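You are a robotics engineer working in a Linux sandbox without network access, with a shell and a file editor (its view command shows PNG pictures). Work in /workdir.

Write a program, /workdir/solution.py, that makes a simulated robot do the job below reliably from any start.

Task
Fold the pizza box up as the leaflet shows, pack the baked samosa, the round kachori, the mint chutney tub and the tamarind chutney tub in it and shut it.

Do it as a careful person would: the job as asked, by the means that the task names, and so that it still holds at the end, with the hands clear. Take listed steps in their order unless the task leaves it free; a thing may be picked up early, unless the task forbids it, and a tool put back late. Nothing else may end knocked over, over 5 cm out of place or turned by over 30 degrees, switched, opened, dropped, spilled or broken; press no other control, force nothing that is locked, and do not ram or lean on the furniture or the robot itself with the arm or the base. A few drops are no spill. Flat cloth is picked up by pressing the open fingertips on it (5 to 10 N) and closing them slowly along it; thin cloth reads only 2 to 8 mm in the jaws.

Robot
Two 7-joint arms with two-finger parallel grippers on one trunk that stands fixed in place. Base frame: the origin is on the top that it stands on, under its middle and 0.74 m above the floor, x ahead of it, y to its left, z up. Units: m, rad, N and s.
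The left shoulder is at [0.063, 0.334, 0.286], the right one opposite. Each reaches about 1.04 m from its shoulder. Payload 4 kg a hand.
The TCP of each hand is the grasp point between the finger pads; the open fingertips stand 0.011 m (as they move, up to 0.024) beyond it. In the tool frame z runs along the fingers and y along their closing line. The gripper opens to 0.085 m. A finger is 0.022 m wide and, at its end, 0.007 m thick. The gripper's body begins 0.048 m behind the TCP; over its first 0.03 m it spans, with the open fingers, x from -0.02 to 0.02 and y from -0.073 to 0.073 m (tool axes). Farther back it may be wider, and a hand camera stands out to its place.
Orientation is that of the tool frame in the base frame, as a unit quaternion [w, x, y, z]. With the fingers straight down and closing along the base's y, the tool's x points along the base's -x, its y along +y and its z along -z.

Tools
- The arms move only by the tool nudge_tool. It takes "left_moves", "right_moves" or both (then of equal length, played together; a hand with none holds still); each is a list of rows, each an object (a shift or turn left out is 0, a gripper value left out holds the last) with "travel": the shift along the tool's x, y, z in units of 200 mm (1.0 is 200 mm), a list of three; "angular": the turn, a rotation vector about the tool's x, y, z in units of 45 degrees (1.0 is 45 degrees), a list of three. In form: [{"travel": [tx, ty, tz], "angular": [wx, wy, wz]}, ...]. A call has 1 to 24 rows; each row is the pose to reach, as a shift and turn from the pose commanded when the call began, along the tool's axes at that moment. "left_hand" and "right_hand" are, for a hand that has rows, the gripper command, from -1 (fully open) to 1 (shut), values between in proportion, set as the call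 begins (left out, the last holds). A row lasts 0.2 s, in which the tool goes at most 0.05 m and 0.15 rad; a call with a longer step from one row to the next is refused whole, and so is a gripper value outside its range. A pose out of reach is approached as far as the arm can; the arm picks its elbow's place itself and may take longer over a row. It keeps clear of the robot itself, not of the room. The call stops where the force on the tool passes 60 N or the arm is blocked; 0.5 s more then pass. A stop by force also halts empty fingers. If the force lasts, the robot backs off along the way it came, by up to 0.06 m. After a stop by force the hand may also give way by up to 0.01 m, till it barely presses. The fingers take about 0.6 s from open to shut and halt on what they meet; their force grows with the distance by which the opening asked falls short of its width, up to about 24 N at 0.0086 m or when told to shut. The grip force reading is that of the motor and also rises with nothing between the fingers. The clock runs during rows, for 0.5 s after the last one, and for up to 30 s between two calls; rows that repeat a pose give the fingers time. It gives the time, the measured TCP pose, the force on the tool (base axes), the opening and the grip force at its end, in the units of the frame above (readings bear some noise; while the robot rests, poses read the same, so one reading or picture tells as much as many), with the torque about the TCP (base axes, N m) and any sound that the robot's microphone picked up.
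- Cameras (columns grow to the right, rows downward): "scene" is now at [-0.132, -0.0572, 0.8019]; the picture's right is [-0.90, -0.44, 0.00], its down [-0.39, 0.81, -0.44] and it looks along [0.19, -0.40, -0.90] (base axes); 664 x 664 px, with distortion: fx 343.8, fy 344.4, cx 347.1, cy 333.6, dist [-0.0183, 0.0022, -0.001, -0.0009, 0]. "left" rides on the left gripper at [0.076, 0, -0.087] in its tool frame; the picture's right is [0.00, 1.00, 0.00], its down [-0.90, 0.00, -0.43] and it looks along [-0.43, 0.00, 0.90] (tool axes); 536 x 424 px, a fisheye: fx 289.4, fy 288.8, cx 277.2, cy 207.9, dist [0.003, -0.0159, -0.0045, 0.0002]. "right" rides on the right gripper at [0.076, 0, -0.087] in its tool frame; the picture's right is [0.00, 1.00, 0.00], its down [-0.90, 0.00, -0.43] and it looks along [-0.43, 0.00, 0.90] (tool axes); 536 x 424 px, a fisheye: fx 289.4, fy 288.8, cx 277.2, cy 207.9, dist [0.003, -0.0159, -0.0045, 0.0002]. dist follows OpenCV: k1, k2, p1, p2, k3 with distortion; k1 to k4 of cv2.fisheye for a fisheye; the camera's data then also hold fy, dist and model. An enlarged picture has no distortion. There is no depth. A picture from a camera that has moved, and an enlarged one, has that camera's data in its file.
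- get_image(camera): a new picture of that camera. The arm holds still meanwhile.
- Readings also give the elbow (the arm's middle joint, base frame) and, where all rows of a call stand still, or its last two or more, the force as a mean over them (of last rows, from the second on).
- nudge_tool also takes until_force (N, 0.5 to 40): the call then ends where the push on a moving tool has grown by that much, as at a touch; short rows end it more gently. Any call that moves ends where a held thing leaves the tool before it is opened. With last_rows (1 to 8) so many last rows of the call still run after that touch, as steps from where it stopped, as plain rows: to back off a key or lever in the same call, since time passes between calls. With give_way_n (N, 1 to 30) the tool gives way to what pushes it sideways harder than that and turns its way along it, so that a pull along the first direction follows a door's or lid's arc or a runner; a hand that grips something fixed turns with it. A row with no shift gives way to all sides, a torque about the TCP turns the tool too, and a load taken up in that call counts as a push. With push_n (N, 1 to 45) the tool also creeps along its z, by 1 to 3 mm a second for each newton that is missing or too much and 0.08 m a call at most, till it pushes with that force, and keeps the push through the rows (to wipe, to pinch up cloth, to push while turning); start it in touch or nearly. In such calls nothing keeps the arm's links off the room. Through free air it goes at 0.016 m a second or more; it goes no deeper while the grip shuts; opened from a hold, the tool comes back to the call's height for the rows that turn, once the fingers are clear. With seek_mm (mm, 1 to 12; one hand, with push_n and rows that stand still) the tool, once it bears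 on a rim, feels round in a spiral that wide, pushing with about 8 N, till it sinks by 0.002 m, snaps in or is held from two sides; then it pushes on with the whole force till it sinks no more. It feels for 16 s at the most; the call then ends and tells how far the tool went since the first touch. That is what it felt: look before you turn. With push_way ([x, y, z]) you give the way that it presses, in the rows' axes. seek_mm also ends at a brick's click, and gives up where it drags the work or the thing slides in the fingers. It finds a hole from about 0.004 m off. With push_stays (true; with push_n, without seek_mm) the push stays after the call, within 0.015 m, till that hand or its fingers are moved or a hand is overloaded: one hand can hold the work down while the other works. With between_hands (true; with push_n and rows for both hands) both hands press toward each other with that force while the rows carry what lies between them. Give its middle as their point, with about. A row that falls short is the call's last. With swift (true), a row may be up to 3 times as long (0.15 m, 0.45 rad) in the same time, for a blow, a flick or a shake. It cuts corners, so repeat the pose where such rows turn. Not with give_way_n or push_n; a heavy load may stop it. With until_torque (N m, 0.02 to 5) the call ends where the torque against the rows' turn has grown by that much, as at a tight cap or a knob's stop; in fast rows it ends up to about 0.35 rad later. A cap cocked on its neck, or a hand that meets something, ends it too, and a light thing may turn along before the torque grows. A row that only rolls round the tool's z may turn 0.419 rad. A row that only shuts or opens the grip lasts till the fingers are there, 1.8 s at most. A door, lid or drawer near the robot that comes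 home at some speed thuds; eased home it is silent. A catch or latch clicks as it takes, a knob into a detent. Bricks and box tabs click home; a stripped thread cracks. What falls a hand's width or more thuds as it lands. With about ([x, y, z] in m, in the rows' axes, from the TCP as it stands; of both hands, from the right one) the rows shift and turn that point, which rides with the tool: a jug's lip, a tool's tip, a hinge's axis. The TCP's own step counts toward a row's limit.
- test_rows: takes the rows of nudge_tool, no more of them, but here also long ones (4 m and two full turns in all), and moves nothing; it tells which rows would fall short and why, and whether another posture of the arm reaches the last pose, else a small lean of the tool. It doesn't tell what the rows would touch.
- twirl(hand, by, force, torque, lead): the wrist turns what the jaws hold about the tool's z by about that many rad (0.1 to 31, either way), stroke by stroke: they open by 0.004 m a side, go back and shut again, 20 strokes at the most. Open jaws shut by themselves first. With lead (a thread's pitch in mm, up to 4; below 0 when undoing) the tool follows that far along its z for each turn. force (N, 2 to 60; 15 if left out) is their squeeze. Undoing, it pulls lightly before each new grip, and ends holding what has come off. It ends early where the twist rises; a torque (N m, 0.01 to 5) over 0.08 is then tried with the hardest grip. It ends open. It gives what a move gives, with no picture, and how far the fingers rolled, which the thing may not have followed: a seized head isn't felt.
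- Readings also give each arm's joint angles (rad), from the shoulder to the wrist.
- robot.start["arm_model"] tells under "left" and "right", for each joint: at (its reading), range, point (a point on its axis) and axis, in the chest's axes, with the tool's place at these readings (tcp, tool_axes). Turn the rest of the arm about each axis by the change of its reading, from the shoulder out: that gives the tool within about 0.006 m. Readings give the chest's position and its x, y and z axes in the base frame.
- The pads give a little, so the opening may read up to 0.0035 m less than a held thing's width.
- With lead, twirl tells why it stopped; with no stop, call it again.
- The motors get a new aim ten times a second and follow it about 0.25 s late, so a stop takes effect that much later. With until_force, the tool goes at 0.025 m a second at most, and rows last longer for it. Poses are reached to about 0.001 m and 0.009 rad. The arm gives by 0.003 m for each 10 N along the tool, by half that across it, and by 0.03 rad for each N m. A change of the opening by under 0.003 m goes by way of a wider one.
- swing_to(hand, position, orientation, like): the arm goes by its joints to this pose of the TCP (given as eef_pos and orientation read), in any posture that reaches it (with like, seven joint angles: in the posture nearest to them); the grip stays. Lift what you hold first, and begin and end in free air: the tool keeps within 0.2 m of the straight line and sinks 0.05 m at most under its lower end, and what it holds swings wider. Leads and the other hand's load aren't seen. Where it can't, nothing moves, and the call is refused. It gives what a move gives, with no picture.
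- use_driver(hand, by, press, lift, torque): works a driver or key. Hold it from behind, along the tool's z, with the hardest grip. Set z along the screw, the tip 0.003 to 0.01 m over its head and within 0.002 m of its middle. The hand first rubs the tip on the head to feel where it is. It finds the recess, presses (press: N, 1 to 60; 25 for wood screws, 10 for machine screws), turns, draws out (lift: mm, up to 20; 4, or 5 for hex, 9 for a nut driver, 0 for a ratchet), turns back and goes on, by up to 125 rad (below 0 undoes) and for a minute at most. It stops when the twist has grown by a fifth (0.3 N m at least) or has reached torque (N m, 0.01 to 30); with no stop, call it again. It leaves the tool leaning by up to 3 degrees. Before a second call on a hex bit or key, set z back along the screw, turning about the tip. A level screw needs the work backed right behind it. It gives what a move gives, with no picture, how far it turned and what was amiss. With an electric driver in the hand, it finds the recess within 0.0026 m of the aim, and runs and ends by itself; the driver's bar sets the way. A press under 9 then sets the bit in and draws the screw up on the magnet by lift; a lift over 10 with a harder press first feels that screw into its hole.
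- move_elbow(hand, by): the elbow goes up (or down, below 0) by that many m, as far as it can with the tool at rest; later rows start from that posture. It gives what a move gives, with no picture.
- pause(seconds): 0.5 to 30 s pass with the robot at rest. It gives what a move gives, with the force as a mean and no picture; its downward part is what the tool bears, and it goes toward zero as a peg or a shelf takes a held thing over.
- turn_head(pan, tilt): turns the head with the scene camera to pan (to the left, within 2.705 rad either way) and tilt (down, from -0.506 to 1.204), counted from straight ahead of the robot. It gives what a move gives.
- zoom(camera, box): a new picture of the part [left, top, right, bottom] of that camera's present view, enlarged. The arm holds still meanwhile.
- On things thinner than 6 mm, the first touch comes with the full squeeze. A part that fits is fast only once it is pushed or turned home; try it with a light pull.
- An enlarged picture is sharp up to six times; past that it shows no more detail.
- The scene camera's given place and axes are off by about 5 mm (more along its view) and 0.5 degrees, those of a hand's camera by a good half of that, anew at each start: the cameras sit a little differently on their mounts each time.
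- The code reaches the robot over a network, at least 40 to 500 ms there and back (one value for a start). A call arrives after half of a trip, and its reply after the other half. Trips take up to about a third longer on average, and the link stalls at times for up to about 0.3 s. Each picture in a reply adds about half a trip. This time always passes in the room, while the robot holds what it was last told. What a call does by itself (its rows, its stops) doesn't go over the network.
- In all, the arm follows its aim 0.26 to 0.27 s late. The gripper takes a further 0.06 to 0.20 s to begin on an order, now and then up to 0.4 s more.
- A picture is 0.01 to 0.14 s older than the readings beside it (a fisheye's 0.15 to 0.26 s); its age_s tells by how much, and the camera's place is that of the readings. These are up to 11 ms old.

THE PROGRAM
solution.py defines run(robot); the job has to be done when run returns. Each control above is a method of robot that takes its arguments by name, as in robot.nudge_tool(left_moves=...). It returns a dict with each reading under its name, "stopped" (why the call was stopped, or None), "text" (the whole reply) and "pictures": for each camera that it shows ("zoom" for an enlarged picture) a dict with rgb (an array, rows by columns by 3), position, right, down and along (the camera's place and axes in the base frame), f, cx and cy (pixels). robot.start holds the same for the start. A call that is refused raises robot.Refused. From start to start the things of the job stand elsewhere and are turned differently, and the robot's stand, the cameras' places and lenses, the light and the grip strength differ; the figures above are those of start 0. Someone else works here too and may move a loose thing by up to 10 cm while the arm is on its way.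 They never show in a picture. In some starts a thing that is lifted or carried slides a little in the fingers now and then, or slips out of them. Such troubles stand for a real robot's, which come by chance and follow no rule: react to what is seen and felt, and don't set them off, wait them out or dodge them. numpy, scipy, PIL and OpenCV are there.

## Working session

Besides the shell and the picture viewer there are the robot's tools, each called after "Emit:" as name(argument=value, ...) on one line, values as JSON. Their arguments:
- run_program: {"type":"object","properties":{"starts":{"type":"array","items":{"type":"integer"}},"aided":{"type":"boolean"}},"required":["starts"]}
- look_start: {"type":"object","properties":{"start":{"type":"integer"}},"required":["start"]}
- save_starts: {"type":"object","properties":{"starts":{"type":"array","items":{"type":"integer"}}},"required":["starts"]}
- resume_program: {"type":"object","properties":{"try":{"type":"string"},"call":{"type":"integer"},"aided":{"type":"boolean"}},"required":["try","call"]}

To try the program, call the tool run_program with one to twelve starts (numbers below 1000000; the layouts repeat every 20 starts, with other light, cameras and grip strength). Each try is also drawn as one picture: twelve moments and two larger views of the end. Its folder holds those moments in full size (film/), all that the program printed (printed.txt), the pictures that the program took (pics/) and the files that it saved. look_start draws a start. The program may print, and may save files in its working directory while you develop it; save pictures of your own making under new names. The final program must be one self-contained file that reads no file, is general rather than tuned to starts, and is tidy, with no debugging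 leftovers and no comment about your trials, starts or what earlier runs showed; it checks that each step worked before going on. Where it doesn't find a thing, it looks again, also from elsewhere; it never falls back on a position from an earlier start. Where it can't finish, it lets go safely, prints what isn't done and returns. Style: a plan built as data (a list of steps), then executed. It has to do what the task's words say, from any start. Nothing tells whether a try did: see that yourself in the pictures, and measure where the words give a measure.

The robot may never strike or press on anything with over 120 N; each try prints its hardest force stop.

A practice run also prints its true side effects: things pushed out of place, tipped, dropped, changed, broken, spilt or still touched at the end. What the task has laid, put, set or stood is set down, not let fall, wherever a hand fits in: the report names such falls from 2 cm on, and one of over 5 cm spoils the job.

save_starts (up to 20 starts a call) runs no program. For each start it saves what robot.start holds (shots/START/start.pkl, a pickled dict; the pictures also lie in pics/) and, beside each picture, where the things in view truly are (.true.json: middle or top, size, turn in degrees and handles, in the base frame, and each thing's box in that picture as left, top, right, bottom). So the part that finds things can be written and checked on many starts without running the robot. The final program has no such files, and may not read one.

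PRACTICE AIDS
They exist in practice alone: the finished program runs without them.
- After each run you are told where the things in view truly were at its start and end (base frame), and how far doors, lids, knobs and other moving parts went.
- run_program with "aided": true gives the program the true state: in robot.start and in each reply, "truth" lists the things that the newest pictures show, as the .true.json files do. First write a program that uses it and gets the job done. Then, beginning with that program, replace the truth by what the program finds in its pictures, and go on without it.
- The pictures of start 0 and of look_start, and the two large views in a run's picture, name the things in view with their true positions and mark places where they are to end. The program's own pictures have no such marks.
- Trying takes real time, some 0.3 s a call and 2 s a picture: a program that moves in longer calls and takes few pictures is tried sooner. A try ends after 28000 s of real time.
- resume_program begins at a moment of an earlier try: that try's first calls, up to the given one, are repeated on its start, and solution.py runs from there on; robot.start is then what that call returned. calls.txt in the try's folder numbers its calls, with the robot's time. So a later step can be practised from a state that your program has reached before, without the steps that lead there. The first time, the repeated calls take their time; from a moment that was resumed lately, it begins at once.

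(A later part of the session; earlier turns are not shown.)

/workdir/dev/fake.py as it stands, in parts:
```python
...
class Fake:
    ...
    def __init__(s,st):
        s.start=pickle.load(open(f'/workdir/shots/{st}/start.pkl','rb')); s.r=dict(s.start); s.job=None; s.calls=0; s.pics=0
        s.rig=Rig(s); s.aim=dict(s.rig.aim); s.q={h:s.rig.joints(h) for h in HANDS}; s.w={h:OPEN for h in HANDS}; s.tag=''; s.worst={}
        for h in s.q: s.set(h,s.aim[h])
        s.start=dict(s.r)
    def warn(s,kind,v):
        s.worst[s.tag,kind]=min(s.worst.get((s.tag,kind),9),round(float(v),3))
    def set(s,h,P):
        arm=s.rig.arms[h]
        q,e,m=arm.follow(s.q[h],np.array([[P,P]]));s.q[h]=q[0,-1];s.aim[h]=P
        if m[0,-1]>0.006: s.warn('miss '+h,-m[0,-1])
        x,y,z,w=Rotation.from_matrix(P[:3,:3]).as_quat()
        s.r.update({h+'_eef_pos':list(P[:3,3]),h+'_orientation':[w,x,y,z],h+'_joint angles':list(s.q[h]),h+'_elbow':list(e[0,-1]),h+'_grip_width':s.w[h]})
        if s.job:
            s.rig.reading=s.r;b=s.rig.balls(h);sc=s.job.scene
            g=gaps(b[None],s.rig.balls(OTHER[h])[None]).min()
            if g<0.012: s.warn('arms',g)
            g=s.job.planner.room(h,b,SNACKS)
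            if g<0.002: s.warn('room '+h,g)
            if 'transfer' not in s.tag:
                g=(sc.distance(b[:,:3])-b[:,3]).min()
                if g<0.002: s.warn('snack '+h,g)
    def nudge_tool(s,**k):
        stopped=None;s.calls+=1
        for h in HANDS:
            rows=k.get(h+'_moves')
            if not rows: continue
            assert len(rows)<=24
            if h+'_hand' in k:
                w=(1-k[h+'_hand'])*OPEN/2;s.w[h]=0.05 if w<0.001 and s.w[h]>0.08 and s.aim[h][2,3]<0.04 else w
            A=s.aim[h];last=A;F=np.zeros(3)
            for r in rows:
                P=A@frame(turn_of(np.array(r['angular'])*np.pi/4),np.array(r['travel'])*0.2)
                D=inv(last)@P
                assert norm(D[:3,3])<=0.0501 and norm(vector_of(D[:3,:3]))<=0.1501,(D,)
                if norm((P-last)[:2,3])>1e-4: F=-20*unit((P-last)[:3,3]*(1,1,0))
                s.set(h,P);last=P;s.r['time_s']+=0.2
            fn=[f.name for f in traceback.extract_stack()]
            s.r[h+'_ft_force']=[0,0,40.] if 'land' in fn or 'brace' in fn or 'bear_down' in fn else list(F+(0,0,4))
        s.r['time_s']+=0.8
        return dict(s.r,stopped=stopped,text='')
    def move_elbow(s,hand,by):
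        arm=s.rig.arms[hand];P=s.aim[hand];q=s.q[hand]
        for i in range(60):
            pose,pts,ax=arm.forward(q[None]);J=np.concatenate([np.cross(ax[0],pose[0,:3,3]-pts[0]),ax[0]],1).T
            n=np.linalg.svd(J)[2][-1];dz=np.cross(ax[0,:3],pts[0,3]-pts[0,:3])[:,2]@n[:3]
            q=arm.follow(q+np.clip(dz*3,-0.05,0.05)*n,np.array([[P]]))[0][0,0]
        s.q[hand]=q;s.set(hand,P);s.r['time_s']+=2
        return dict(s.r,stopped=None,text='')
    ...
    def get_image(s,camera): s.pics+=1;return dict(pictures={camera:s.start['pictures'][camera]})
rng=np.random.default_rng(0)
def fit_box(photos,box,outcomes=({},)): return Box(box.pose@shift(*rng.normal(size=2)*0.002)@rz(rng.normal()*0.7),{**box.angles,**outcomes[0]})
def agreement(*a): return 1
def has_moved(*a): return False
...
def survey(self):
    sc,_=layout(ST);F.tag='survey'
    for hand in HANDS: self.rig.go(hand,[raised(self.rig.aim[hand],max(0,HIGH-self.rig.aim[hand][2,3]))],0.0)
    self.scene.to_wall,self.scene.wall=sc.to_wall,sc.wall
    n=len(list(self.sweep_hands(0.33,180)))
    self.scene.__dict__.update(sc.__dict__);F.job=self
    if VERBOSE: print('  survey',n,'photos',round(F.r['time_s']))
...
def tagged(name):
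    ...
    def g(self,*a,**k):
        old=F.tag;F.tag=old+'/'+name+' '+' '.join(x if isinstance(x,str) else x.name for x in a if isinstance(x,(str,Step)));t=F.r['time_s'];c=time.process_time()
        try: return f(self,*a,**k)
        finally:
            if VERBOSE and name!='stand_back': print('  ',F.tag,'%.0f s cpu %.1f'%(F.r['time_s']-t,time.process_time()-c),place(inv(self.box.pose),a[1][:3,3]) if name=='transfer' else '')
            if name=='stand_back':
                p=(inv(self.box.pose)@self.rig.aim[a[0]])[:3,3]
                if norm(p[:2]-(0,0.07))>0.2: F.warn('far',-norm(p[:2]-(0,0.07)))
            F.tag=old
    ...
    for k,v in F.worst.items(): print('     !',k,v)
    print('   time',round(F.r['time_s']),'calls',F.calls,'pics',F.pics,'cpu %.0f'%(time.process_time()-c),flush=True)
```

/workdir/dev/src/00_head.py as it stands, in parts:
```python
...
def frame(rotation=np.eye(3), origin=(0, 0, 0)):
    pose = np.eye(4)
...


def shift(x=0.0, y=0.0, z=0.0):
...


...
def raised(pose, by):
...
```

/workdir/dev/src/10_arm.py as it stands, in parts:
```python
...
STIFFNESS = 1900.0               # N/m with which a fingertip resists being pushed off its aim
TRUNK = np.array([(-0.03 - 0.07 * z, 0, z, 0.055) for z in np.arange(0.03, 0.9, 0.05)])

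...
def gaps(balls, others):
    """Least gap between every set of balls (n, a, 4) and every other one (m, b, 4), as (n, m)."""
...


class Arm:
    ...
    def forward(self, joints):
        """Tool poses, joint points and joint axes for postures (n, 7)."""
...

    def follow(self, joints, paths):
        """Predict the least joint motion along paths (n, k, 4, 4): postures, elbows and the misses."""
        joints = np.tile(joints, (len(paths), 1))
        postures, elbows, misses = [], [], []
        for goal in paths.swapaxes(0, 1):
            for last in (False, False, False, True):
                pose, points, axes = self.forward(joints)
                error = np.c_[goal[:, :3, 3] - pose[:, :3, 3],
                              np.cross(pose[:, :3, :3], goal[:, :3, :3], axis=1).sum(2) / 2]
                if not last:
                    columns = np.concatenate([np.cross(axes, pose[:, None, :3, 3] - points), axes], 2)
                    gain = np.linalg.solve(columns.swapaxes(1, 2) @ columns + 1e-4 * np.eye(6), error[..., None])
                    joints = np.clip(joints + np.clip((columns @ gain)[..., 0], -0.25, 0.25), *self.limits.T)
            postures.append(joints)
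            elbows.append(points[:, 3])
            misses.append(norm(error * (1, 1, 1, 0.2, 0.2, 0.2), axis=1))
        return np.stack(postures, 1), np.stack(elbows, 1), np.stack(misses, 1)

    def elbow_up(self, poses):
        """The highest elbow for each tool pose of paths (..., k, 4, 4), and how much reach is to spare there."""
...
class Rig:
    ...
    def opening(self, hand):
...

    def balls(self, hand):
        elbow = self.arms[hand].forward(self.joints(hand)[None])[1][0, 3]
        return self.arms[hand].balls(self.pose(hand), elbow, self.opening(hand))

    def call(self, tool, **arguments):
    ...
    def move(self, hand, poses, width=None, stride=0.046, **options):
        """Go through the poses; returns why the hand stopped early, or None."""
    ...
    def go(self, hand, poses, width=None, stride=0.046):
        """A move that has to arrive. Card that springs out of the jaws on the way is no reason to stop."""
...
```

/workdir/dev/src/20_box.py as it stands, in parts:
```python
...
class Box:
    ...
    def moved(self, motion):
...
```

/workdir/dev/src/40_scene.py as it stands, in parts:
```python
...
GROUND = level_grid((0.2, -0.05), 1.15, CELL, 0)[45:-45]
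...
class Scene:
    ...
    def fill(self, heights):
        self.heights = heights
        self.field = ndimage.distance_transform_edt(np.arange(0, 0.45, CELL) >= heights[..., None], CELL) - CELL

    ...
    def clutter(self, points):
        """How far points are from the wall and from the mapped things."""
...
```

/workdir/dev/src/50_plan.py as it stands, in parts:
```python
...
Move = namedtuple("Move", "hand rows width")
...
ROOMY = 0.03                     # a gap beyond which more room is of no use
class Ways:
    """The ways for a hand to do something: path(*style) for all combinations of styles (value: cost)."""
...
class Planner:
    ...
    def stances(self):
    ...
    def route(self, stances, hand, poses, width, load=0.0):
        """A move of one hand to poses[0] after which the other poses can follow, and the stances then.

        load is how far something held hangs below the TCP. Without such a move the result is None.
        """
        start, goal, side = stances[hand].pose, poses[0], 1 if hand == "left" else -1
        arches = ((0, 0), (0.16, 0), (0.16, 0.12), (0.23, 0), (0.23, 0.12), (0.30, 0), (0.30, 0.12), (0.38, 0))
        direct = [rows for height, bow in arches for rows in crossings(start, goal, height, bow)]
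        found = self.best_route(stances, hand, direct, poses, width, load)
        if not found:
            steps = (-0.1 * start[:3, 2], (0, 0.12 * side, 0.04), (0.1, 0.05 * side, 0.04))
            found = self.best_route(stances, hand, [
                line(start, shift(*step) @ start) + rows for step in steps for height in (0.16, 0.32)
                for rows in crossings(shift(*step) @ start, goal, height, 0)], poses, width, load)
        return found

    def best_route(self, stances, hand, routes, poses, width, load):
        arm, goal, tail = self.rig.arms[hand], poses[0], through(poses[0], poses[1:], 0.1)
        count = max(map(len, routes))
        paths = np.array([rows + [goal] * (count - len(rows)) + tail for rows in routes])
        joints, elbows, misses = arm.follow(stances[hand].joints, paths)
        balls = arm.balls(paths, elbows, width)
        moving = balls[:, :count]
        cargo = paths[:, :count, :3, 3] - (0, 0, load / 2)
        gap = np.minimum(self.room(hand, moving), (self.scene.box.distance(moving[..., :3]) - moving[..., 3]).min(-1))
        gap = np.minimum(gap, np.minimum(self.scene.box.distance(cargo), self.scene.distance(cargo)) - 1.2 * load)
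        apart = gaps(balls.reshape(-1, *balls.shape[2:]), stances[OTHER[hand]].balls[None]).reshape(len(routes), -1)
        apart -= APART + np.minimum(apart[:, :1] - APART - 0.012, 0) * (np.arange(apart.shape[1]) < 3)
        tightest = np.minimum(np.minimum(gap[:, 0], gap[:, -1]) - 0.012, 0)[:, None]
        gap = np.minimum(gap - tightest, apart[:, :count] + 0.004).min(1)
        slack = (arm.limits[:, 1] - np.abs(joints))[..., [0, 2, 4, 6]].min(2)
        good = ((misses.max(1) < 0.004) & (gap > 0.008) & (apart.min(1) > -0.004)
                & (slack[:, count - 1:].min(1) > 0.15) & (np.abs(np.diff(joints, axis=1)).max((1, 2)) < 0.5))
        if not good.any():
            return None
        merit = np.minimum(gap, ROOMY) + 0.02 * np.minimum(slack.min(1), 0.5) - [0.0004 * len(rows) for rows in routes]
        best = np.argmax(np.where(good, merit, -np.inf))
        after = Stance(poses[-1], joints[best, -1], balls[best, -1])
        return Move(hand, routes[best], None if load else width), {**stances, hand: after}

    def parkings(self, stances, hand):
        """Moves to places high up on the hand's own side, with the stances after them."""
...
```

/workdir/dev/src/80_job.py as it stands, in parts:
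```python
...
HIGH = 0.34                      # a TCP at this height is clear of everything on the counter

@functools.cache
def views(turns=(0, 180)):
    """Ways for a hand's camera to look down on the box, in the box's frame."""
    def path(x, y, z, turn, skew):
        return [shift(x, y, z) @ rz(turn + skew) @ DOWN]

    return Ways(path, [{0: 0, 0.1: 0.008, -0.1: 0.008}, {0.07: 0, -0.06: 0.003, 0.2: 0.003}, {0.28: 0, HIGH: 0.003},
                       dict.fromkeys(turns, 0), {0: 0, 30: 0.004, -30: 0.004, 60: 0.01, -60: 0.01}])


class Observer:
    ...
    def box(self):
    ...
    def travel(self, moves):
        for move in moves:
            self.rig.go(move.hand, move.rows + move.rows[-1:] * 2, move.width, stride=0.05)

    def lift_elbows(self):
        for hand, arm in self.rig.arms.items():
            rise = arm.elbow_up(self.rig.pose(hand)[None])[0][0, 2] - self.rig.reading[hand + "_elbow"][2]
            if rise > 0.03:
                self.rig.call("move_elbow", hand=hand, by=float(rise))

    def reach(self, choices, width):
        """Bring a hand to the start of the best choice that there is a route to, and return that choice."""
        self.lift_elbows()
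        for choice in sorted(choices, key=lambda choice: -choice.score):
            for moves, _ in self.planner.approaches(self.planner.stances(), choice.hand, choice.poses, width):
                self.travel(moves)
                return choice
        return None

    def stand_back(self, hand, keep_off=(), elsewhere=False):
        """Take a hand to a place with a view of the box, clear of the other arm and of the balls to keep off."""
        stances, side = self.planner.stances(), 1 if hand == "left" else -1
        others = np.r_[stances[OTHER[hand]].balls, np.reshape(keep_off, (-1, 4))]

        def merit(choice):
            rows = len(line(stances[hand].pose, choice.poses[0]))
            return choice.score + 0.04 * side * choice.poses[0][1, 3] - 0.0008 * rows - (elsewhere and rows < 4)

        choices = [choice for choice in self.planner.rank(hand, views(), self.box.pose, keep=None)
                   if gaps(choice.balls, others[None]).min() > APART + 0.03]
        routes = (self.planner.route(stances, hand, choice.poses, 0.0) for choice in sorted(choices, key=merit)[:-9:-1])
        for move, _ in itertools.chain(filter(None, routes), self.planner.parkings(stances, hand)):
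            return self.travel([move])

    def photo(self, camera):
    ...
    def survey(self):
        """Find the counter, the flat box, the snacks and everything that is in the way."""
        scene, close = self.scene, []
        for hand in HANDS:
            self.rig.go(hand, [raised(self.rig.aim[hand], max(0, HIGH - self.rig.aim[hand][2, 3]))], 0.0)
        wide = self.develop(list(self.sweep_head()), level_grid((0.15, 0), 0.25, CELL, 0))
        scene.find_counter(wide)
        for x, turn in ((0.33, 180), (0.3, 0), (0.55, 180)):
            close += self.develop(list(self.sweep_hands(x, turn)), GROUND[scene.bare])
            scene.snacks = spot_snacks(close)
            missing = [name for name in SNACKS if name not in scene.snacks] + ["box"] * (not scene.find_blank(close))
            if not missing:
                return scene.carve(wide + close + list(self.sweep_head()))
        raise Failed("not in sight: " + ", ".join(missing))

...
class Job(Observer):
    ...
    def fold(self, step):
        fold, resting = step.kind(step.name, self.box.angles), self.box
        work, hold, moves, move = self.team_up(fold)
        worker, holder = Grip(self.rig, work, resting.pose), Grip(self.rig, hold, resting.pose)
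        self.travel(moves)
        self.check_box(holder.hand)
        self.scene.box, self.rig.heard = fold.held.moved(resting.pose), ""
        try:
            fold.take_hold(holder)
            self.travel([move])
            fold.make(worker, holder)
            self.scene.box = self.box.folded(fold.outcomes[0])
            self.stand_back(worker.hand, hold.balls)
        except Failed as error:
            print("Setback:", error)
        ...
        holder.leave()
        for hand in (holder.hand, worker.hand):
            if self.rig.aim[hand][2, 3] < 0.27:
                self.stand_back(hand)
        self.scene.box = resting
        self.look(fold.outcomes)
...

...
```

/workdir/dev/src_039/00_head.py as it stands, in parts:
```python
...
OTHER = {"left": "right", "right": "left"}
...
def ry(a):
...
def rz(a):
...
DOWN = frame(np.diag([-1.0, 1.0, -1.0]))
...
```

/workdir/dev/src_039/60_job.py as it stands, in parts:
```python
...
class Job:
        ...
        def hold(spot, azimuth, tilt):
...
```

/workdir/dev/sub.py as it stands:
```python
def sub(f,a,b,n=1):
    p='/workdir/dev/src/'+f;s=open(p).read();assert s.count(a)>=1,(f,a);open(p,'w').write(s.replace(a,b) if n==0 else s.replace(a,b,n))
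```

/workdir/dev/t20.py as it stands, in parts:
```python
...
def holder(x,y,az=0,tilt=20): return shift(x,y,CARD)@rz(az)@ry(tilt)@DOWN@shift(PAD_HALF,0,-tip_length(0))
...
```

View /workdir/my/a.png

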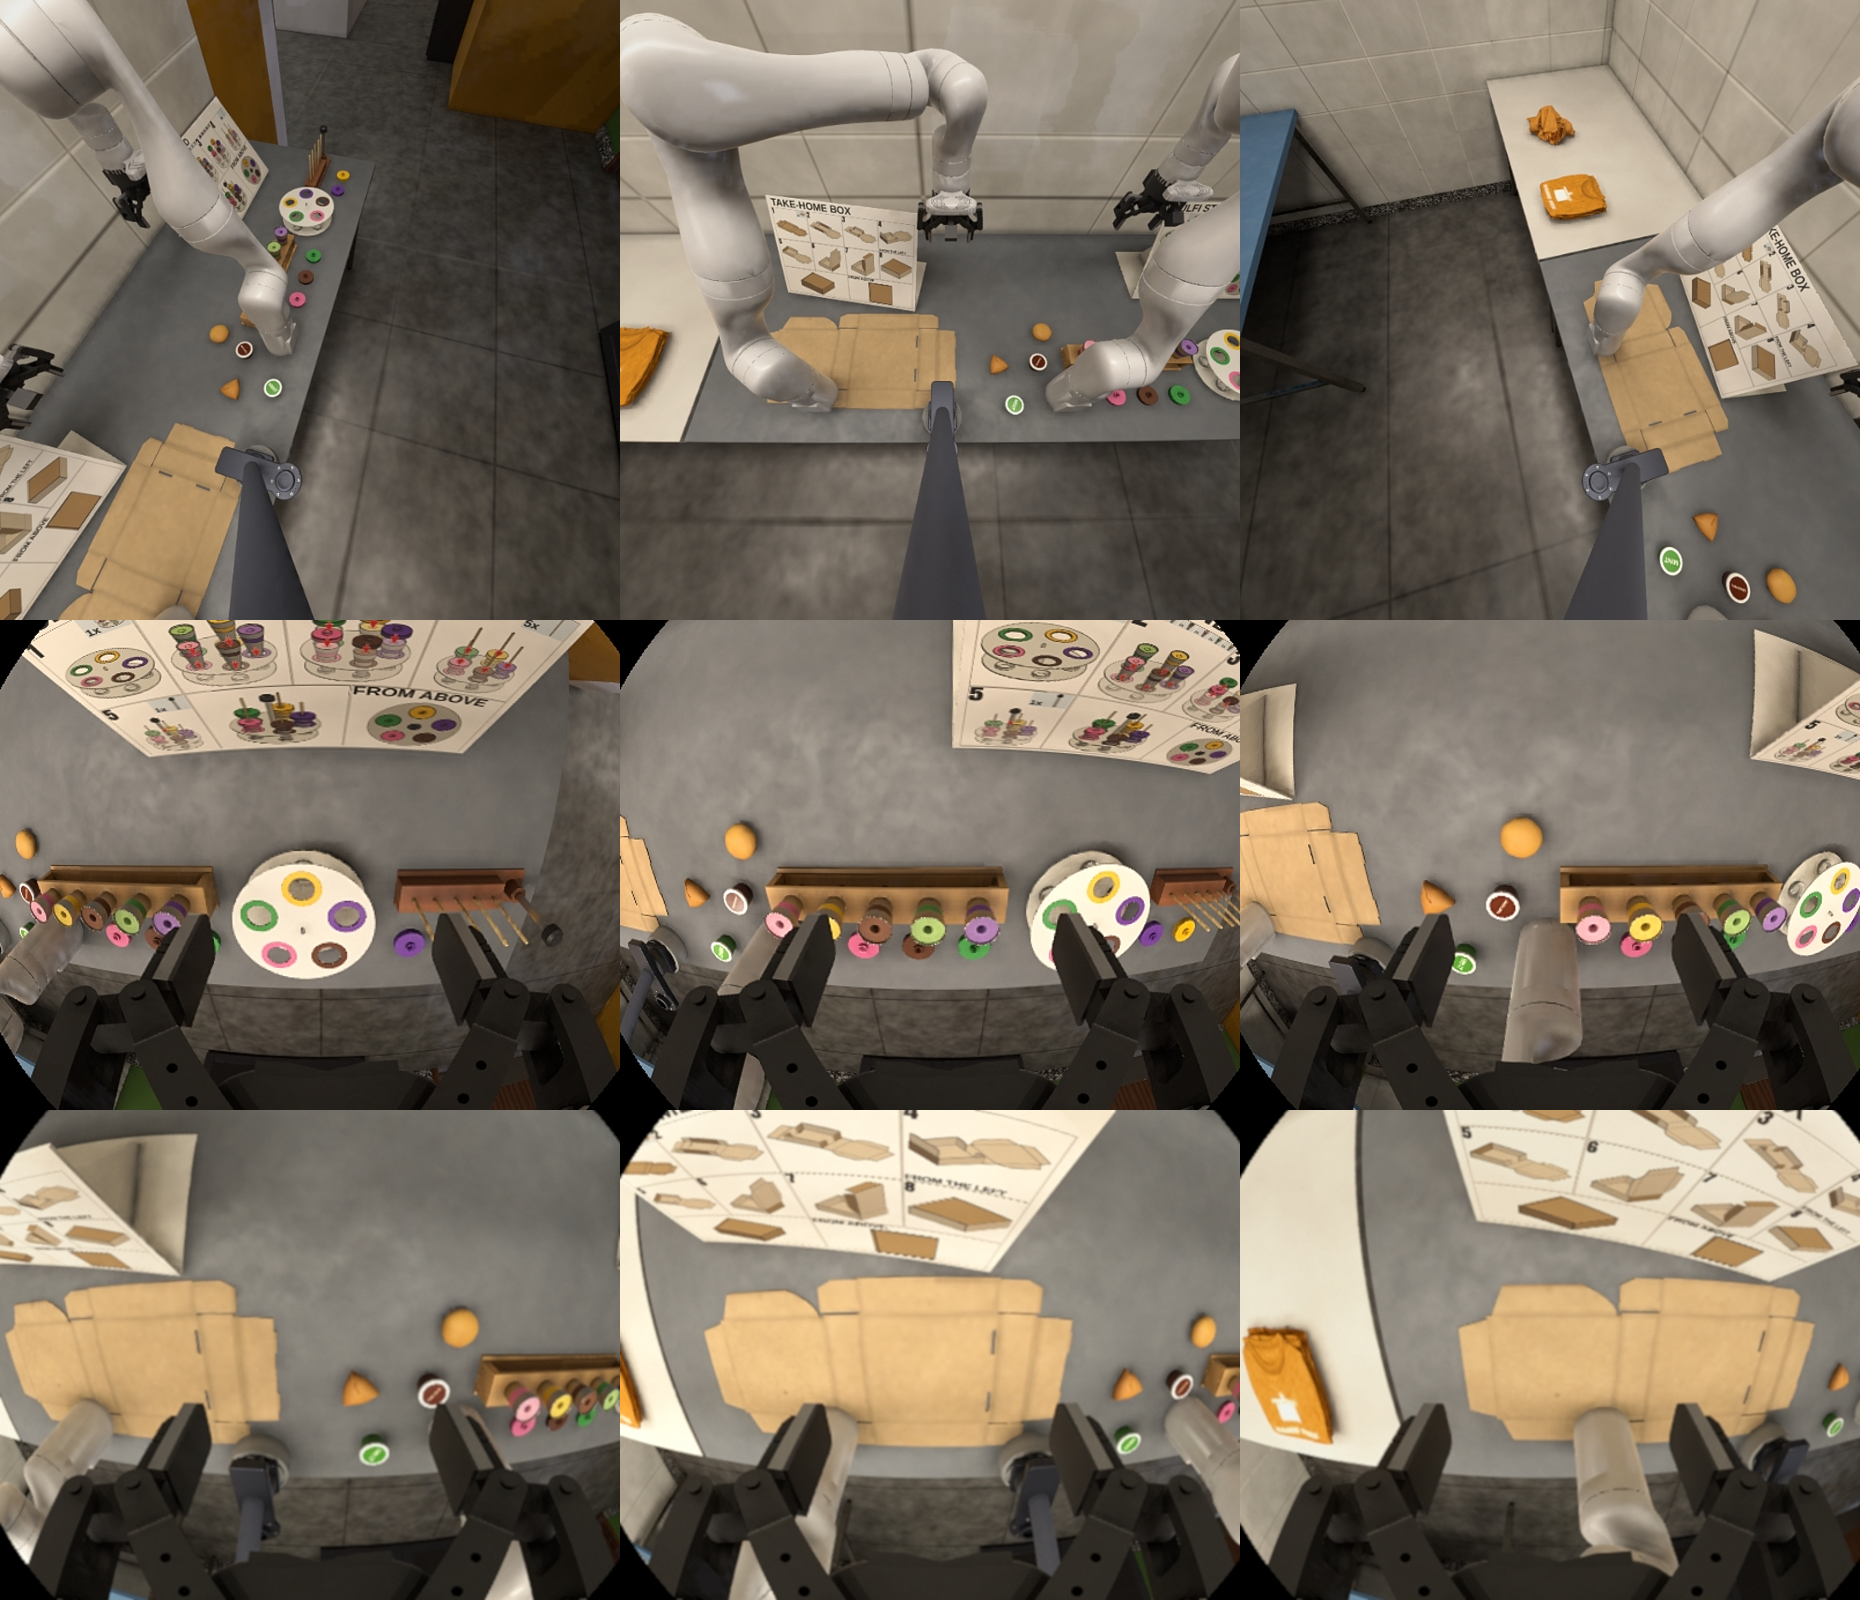

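```bash
cd /workdir/dev && python3 - <<'EOF'
from sub import sub
sub('10_arm.py','TRUNK = np.array([(-0.03 - 0.07 * z, 0, z, 0.055) for z in np.arange(0.03, 0.9, 0.05)])',
 'TRUNK = np.array([(0, 0, 0.03, 0.055), (0.02, 0, 0.1, 0.05)] + [(-0.03 - 0.07 * z, 0, z, 0.055) for z in np.arange(0.08, 0.9, 0.05)])')
sub('40_scene.py','''        self.heights = heights
''','''        self.heights = heights = heights * (norm(GROUND, axis=-1) > 0.085)
''')
sub('80_job.py','''        """Take a hand to a place with a view of the box, clear of the other arm and of the balls to keep off."""''',
'''        """Take a hand to a view of the box, clear of the other arm and of the balls to keep off, or else aside.

        Tells whether it has the view.
        """''')
sub('80_job.py','''        for move, _ in itertools.chain(filter(None, routes), self.planner.parkings(stances, hand)):
            return self.travel([move])
''','''        view = next(filter(None, routes), None)
        found = view or next(self.planner.parkings(stances, hand), None)
        self.travel(found[:1] if found else [])
        return bool(view)
''')
sub('80_job.py','''        self.scene.box, self.rig.heard = fold.held.moved(resting.pose), ""
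''','''        self.scene.box, self.rig.heard, in_view = fold.held.moved(resting.pose), "", False
''')
sub('80_job.py','''            self.stand_back(worker.hand, hold.balls)''','''            in_view = self.stand_back(worker.hand, hold.balls)''')
sub('80_job.py','''        for hand in (holder.hand, worker.hand):
            if self.rig.aim[hand][2, 3] < 0.27:
                self.stand_back(hand)
''','''        for hand in [holder.hand] + [worker.hand] * (not in_view):
            self.stand_back(hand)
''')
s=open('fake.py').read()
s=s.replace("        s.worst[s.tag,kind]=","        kind+=' in '+'>'.join([f.name for f in traceback.extract_stack() if 'src' in f.filename][-5:-3])\n        s.worst[s.tag,kind]=")
s=s.replace("if g<0.002: s.warn('room '+h,g)","if g<0.002: s.warn('room %s clutter %d ball %d'%(h,(sc.clutter(b[:,:3])-b[:,3]).min()<0.002,np.argmin(gaps(b[:-2,None],np.r_[TRUNK,s.rig.arms[OTHER[h]].stub][None]))),g)")
open('fake.py','w').write(s)
EOF
export OMP_NUM_THREADS=1; (timeout 570 python3 fake.py 3 > /tmp/a.txt 2>&1 &  (python3 t26.py b 18; python3 fake.py 1) > /tmp/b.txt 2>&1; wait); cat /tmp/a.txt /tmp/b.txt
```

```text
start 3
Setback: the hands have no room to fold the front wall
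Setback: the hands have no room to fold the front wall
Setback: the hands have no room to fold the front wall
Setback: the hands have no room to fold the back wall
The box is folded, packed and shut.
     ! ('survey/fold right side', 'arms in make>go') -0.005
     ! ('survey/fold right side', 'arms in bear_down>go') -0.004
     ! ('survey/fold right side/stand_back right', 'far in run') -0.344
     ! ('survey/fold left front ear', 'arms in pay>fold') -0.018
     ! ('survey/fold left front ear/stand_back left', 'arms in stand_back>travel') -0.012
     ! ('survey/fold right back ear', 'room left clutter 0 ball 29 in fold>travel') -0.073
     ! ('survey/fold right back ear', 'room left clutter 0 ball 29 in land>go') -0.088
     ! ('survey/fold right back ear', 'room left clutter 0 ball 30 in land>go') -0.086
     ! ('survey/fold right back ear', 'room left clutter 0 ball 29 in pay>fold') -0.088
     ! ('survey/fold right back ear/stand_back left', 'room left clutter 0 ball 29 in stand_back>travel') -0.023
     ! ('survey/fold left back ear', 'room right clutter 0 ball 29 in make>go') -0.026
     ! ('survey/fold left wing/stand_back left', 'far in run') -0.557
     ! ('survey/fold right wing/stand_back right', 'far in run') -0.231
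     ! ('survey/transfer mint chutney tub', 'room right clutter 0 ball 29 in hover>travel') -0.072
     ! ('survey/transfer mint chutney tub', 'room right clutter 0 ball 29 in pack>transfer') -0.088
     ! ('survey/transfer mint chutney tub', 'room right clutter 0 ball 29 in transfer>travel') -0.061
   time 972 calls 371 pics 91 cpu 96
18 cpu 11 start [0.171 0.166] 0
    1 legs [0.157 0.071] 0 Sirs:64 snacks 1
    1 legs [ 0.323 -0.127] 65 Sils:78 Ealfe:110 Earfe:97 Ealbe:78 Earbe:85 Frfw:76 Filbe:92 Firbe:101 snacks 4
    1 legs [ 0.418 -0.334] 20 Libw:58 Wilw:86 Wirw:79 Lif:73 Shl:68 snacks 3
start 1
Setback: the hands have no room to fold the flap
Setback: the hands have no room to fold the flap
Setback: no hand can move the round kachori
Setback: no hand can move the round kachori
Setback: no hand can move the tamarind chutney tub
Setback: no hand can move the tamarind chutney tub
The box is folded, packed and shut.
     ! ('survey/fold left side/stand_back left', 'far in run') -0.922
     ! ('survey/fold right side/stand_back left', 'far in run') -0.922
     ! ('survey/fold left front ear/stand_back left', 'far in run') -0.921
     ! ('survey/fold left back ear/stand_back left', 'far in run') -0.924
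     ! ('survey/fold right back ear/stand_back left', 'far in run') -0.922
     ! ('survey/fold right front ear/stand_back left', 'far in run') -0.959
     ! ('survey/fold front wall', 'arms in make>go') 0.006
     ! ('survey/fold left wing/stand_back left', 'far in run') -0.715
     ! ('survey/fold right wing/stand_back left', 'far in run') -0.715
     ! ('survey/fold flap', 'room left clutter 0 ball 29 in fold>travel') -0.007
     ! ('survey/fold flap', 'room left clutter 0 ball 29 in land>go') -0.004
     ! ('survey/fold flap', 'room left clutter 0 ball 29 in pay>fold') -0.008
     ! ('survey/fold flap', 'arms in pay>fold') -0.011
     ! ('survey/fold flap/stand_back left', 'arms in stand_back>travel') -0.019
     ! ('survey/fold flap/stand_back left', 'room left clutter 0 ball 29 in stand_back>travel') -0.007
     ! ('survey/fold flap/stand_back left', 'far in run') -0.637
     ! ('survey/transfer round kachori', 'room left clutter 0 ball 29 in pack>transfer') -0.015
     ! ('survey/transfer round kachori', 'room left clutter 0 ball 6 in pack>transfer') 0.001
     ! ('survey/transfer round kachori', 'room left clutter 0 ball 17 in transfer>travel') -0.006
     ! ('survey/transfer round kachori', 'room left clutter 0 ball 29 in transfer>travel') -0.015
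     ! ('survey/transfer round kachori', 'room left clutter 0 ball 30 in pack>transfer') 0.001
     ! ('survey/transfer mint chutney tub', 'room left clutter 0 ball 29 in hover>travel') -0.089
     ! ('survey/transfer mint chutney tub', 'room left clutter 0 ball 29 in pack>transfer') -0.107
     ! ('survey/transfer mint chutney tub', 'room left clutter 0 ball 29 in transfer>travel') -0.09
     ! ('survey/stand_back left', 'far in ') -0.619
   time 1037 calls 396 pics 102 cpu 159
```

```bash
cd /workdir/dev && python3 - <<'EOF'
from sub import sub
sub('10_arm.py','''    def follow(self, joints, paths):
        """Predict the least joint motion along paths (n, k, 4, 4): postures, elbows and the misses."""
        joints = np.tile(joints, (len(paths), 1))
        postures, elbows, misses = [], [], []
        for goal in paths.swapaxes(0, 1):
            for last in (False, False, False, True):
                pose, points, axes = self.forward(joints)
                error = np.c_[goal[:, :3, 3] - pose[:, :3, 3],
                              np.cross(pose[:, :3, :3], goal[:, :3, :3], axis=1).sum(2) / 2]
                if not last:
                    columns = np.concatenate([np.cross(axes, pose[:, None, :3, 3] - points), axes], 2)
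                    gain = np.linalg.solve(columns.swapaxes(1, 2) @ columns + 1e-4 * np.eye(6), error[..., None])
                    joints = np.clip(joints + np.clip((columns @ gain)[..., 0], -0.25, 0.25), *self.limits.T)
''','''    def follow(self, joints, paths, lifting=()):
        """Predict the least joint motion along paths (n, k, 4, 4): postures, elbows and the misses.

        In the rows listed under lifting, the elbow also goes up.
        """
        joints = np.tile(joints, (len(paths), 1))
        postures, elbows, misses = [], [], []
        for row, goal in enumerate(paths.swapaxes(0, 1)):
            for attempt in range(4):
                pose, points, axes = self.forward(joints)
                error = np.c_[goal[:, :3, 3] - pose[:, :3, 3],
                              np.cross(pose[:, :3, :3], goal[:, :3, :3], axis=1).sum(2) / 2]
                if attempt < 3:
                    columns = np.concatenate([np.cross(axes, pose[:, None, :3, 3] - points), axes], 2)
                    inverse = columns @ inv(columns.swapaxes(1, 2) @ columns + 1e-4 * np.eye(6))
                    change = inverse @ error[..., None]
                    if row in lifting and attempt == 0:
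                        rise = np.cross(axes, points[:, 3:4] - points)[..., 2:] * (np.arange(7) < 3)[:, None]
                        rise = rise - inverse @ (columns.swapaxes(1, 2) @ rise)
                        change += rise * np.minimum(10, 0.25 / (np.abs(rise).max(1, keepdims=True) + 1e-9))
                    joints = np.clip(joints + np.clip(change[..., 0], -0.25, 0.25), *self.limits.T)
''')
sub('50_plan.py','''        paths = np.array([rows + [goal] * (count - len(rows)) + tail for rows in routes])
        joints, elbows, misses = arm.follow(stances[hand].joints, paths)
''','''        lifting, count = range(count, count + 6), count + 6
        paths = np.array([rows + [goal] * (count - len(rows)) + tail for rows in routes])
        joints, elbows, misses = arm.follow(stances[hand].joints, paths, lifting)
''')
sub('50_plan.py','''        tightest = np.minimum(np.minimum(gap[:, 0], gap[:, -1]) - 0.012, 0)[:, None]
        gap = np.minimum(gap - tightest, apart[:, :count] + 0.004).min(1)
''','''        tight_ends = [least - 0.012 + 0.15 * norm(paths[:, :count, :3, 3] - end[:3, 3], axis=-1)
                      for least, end in ((gap[:, :1], stances[hand].pose), (gap[:, -1:].clip(0), goal))]
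        gap = np.minimum(gap - np.minimum(*tight_ends).clip(None, 0), apart[:, :count] + 0.004).clip(None, ROOMY)
''')
sub('50_plan.py','(gap > 0.008)','(gap.min(1) > 0.008)')
sub('50_plan.py','''merit = np.minimum(gap, ROOMY) + 0.02 * np.minimum(slack.min(1), 0.5) - [0.0004 * len(rows) for rows in routes]''',
 '''merit = (np.sort(gap, axis=1)[:, :4].mean(1) + 0.02 * np.minimum(slack.min(1), 0.5)
                 - [0.0004 * len(rows) for rows in routes])''')
sub('50_plan.py','"""A move of one hand to poses[0] after','"""A move of one hand to poses[0], with the elbow lifted there, after')
sub('80_job.py','''@functools.cache
def views(turns=(0, 180)):
    """Ways for a hand's camera to look down on the box, in the box's frame."""
    def path(x, y, z, turn, skew):
        return [shift(x, y, z) @ rz(turn + skew) @ DOWN]

    return Ways(path, [{0: 0, 0.1: 0.008, -0.1: 0.008}, {0.07: 0, -0.06: 0.003, 0.2: 0.003}, {0.28: 0, HIGH: 0.003},
                       dict.fromkeys(turns, 0), {0: 0, 30: 0.004, -30: 0.004, 60: 0.01, -60: 0.01}])
''','''@functools.cache
def views(turns=(0, 180)):
    """Ways to point a hand at the box, in the box's frame. The picture's long side should lie along the box."""
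    def path(bearing, tilt, turn, skew):
        return [shift(y=0.06) @ rz(bearing) @ ry(tilt) @ rz(turn + skew - bearing) @ shift(z=0.3) @ DOWN]

    return Ways(path, [dict.fromkeys(range(0, 360, 45), 0), {12: 0, 24: 0.002, 36: 0.008, 48: 0.02},
                       dict.fromkeys(turns, 0), {0: 0, 30: 0.003, -30: 0.003, 60: 0.01, -60: 0.01}])
''')
sub('80_job.py','''        for move in moves:
            self.rig.go(move.hand, move.rows + move.rows[-1:] * 2, move.width, stride=0.05)

    def lift_elbows(self):
        for hand, arm in self.rig.arms.items():
            rise = arm.elbow_up(self.rig.pose(hand)[None])[0][0, 2] - self.rig.reading[hand + "_elbow"][2]
            if rise > 0.03:
                self.rig.call("move_elbow", hand=hand, by=float(rise))
''','''        for hand, rows, width in moves:
            self.rig.go(hand, rows + rows[-1:] * 2, width, stride=0.05)
            lift = self.rig.arms[hand].elbow_up(self.rig.pose(hand)[None])[0][0] - self.rig.elbow(hand)
            if norm(lift) > 0.04:
                self.rig.call("move_elbow", hand=hand, by=float(lift[2] + 0.01))
''')
sub('80_job.py','        self.lift_elbows()\n','',0)
sub('10_arm.py','''    def balls(self, hand):
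        elbow = self.arms[hand].forward(self.joints(hand)[None])[1][0, 3]
        return self.arms[hand].balls(self.pose(hand), elbow, self.opening(hand))''','''    def elbow(self, hand):
        return self.arms[hand].forward(self.joints(hand)[None])[1][0, 3]

    def balls(self, hand):
        return self.arms[hand].balls(self.pose(hand), self.elbow(hand), self.opening(hand))''')
sub('80_job.py','''            self.rig.go(hand, [raised(self.rig.aim[hand], max(0, HIGH - self.rig.aim[hand][2, 3]))], 0.0)''',
'''            self.travel([Move(hand, [raised(self.rig.aim[hand], max(0, HIGH - self.rig.aim[hand][2, 3]))], 0.0)])''')
s=open('fake.py').read()
s=s.replace("self.rig.go(hand,[raised(self.rig.aim[hand],max(0,HIGH-self.rig.aim[hand][2,3]))],0.0)","self.travel([Move(hand,[raised(self.rig.aim[hand],max(0,HIGH-self.rig.aim[hand][2,3]))],0.0)])")
s=s.replace("if norm(p[:2]-(0,0.07))>0.2:","if norm(p[:2]-(0,0.07))>0.25:")
s=s.replace("s.q[hand]=q;s.set(hand,P);s.r['time_s']+=2","s.q[hand]=q;s.set(hand,P);s.r['time_s']+=2;s.lifts+=1").replace("s.pics=0","s.pics=0; s.lifts=0").replace("'pics',F.pics","'lifts',F.lifts,'pics',F.pics")
s=s.replace("s.r[h+'_ft_force']=[0,0,40.] if 'land' in fn or 'brace' in fn or 'bear_down' in fn else list(F+(0,0,4))","s.r[h+'_ft_force']=[0,0,40.] if 'land' in fn or 'bear_down' in fn else list(F+(0,0,4))")
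s=s.replace("rng=np.random.default_rng(0)\n","rng=np.random.default_rng(0)\nGrip.brace=lambda self,*a,**k: self.go([self.aim()])\n")
open('fake.py','w').write(s)
EOF
export OMP_NUM_THREADS=1; (timeout 570 python3 fake.py 3 0 > /tmp/a.txt 2>&1 &  (timeout 570 python3 fake.py 1 11) > /tmp/b.txt 2>&1; wait); cat /tmp/a.txt /tmp/b.txt
```

```text
start 3
The box is folded, packed and shut.
     ! ('survey/fold right side', 'arms in make>go') 0.009
     ! ('survey/fold right side', 'arms in bear_down>go') 0.01
     ! ('survey/fold right wing/stand_back right', 'far in run') -0.271
   time 967 calls 320 lifts 40 pics 74 cpu 80
start 0
Setback: no hand can move the baked samosa
Setback: no hand can move the round kachori
Setback: the hands have no room to fold the right side
Setback: there is no way for the mint chutney tub
Setback: no hand can slide the box
Setback: no hand can slide the box
Setback: no hand can slide the box
Setback: no hand can slide the box
Setback: no hand can slide the box
Setback: no hand can slide the box
Setback: no hand can slide the box
Setback: no hand can slide the box
Setback: no hand can slide the box
Stopped: no hand can slide the box. Not done: fold the front wall, fold the left back ear, fold the right back ear, fold the back wall, fold the left wing, fold the right wing, fold the flap, pack the baked samosa, pack the round kachori, pack the mint chutney tub, pack the tamarind chutney tub, fold the lid
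     ! ('survey/stand_back left', 'far in ') -1.079
     ! ('survey/slide ', 'arms in pay>slide') 0.011
     ! ('survey/fold left front ear', 'room left clutter 1 ball 32 in make>go') 0.001
     ! ('survey/fold left front ear', 'snack left in make>go') 0.001
     ! ('survey/fold left front ear/stand_back left', 'far in run') -0.921
     ! ('survey/fold left back ear/stand_back left', 'far in run') -0.919
     ! ('survey/fold right front ear', 'room left clutter 1 ball 12 in make>go') -0.017
     ! ('survey/fold right front ear', 'snack left in make>go') -0.019
     ! ('survey/fold right front ear', 'room left clutter 1 ball 14 in make>go') -0.019
     ! ('survey', 'snack right in work>let_go') -0.005
     ! ('survey/stand_back right', 'far in ') -0.548
   time 508 calls 183 lifts 20 pics 72 cpu 430
start 1
Setback: the hands have no room to fold the flap
Setback: no hand can move the mint chutney tub
Setback: no hand can move the mint chutney tub
Setback: no hand can move the mint chutney tub
Setback: no hand can move the mint chutney tub
The box is folded, packed and shut.
     ! ('survey/fold right wing/stand_back left', 'far in run') -0.427
     ! ('survey/transfer round kachori', 'room left clutter 0 ball 6 in pack>transfer') -0.001
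   time 1037 calls 384 lifts 38 pics 102 cpu 140
start 11
The box is folded, packed and shut.
   time 1017 calls 348 lifts 38 pics 85 cpu 82
```

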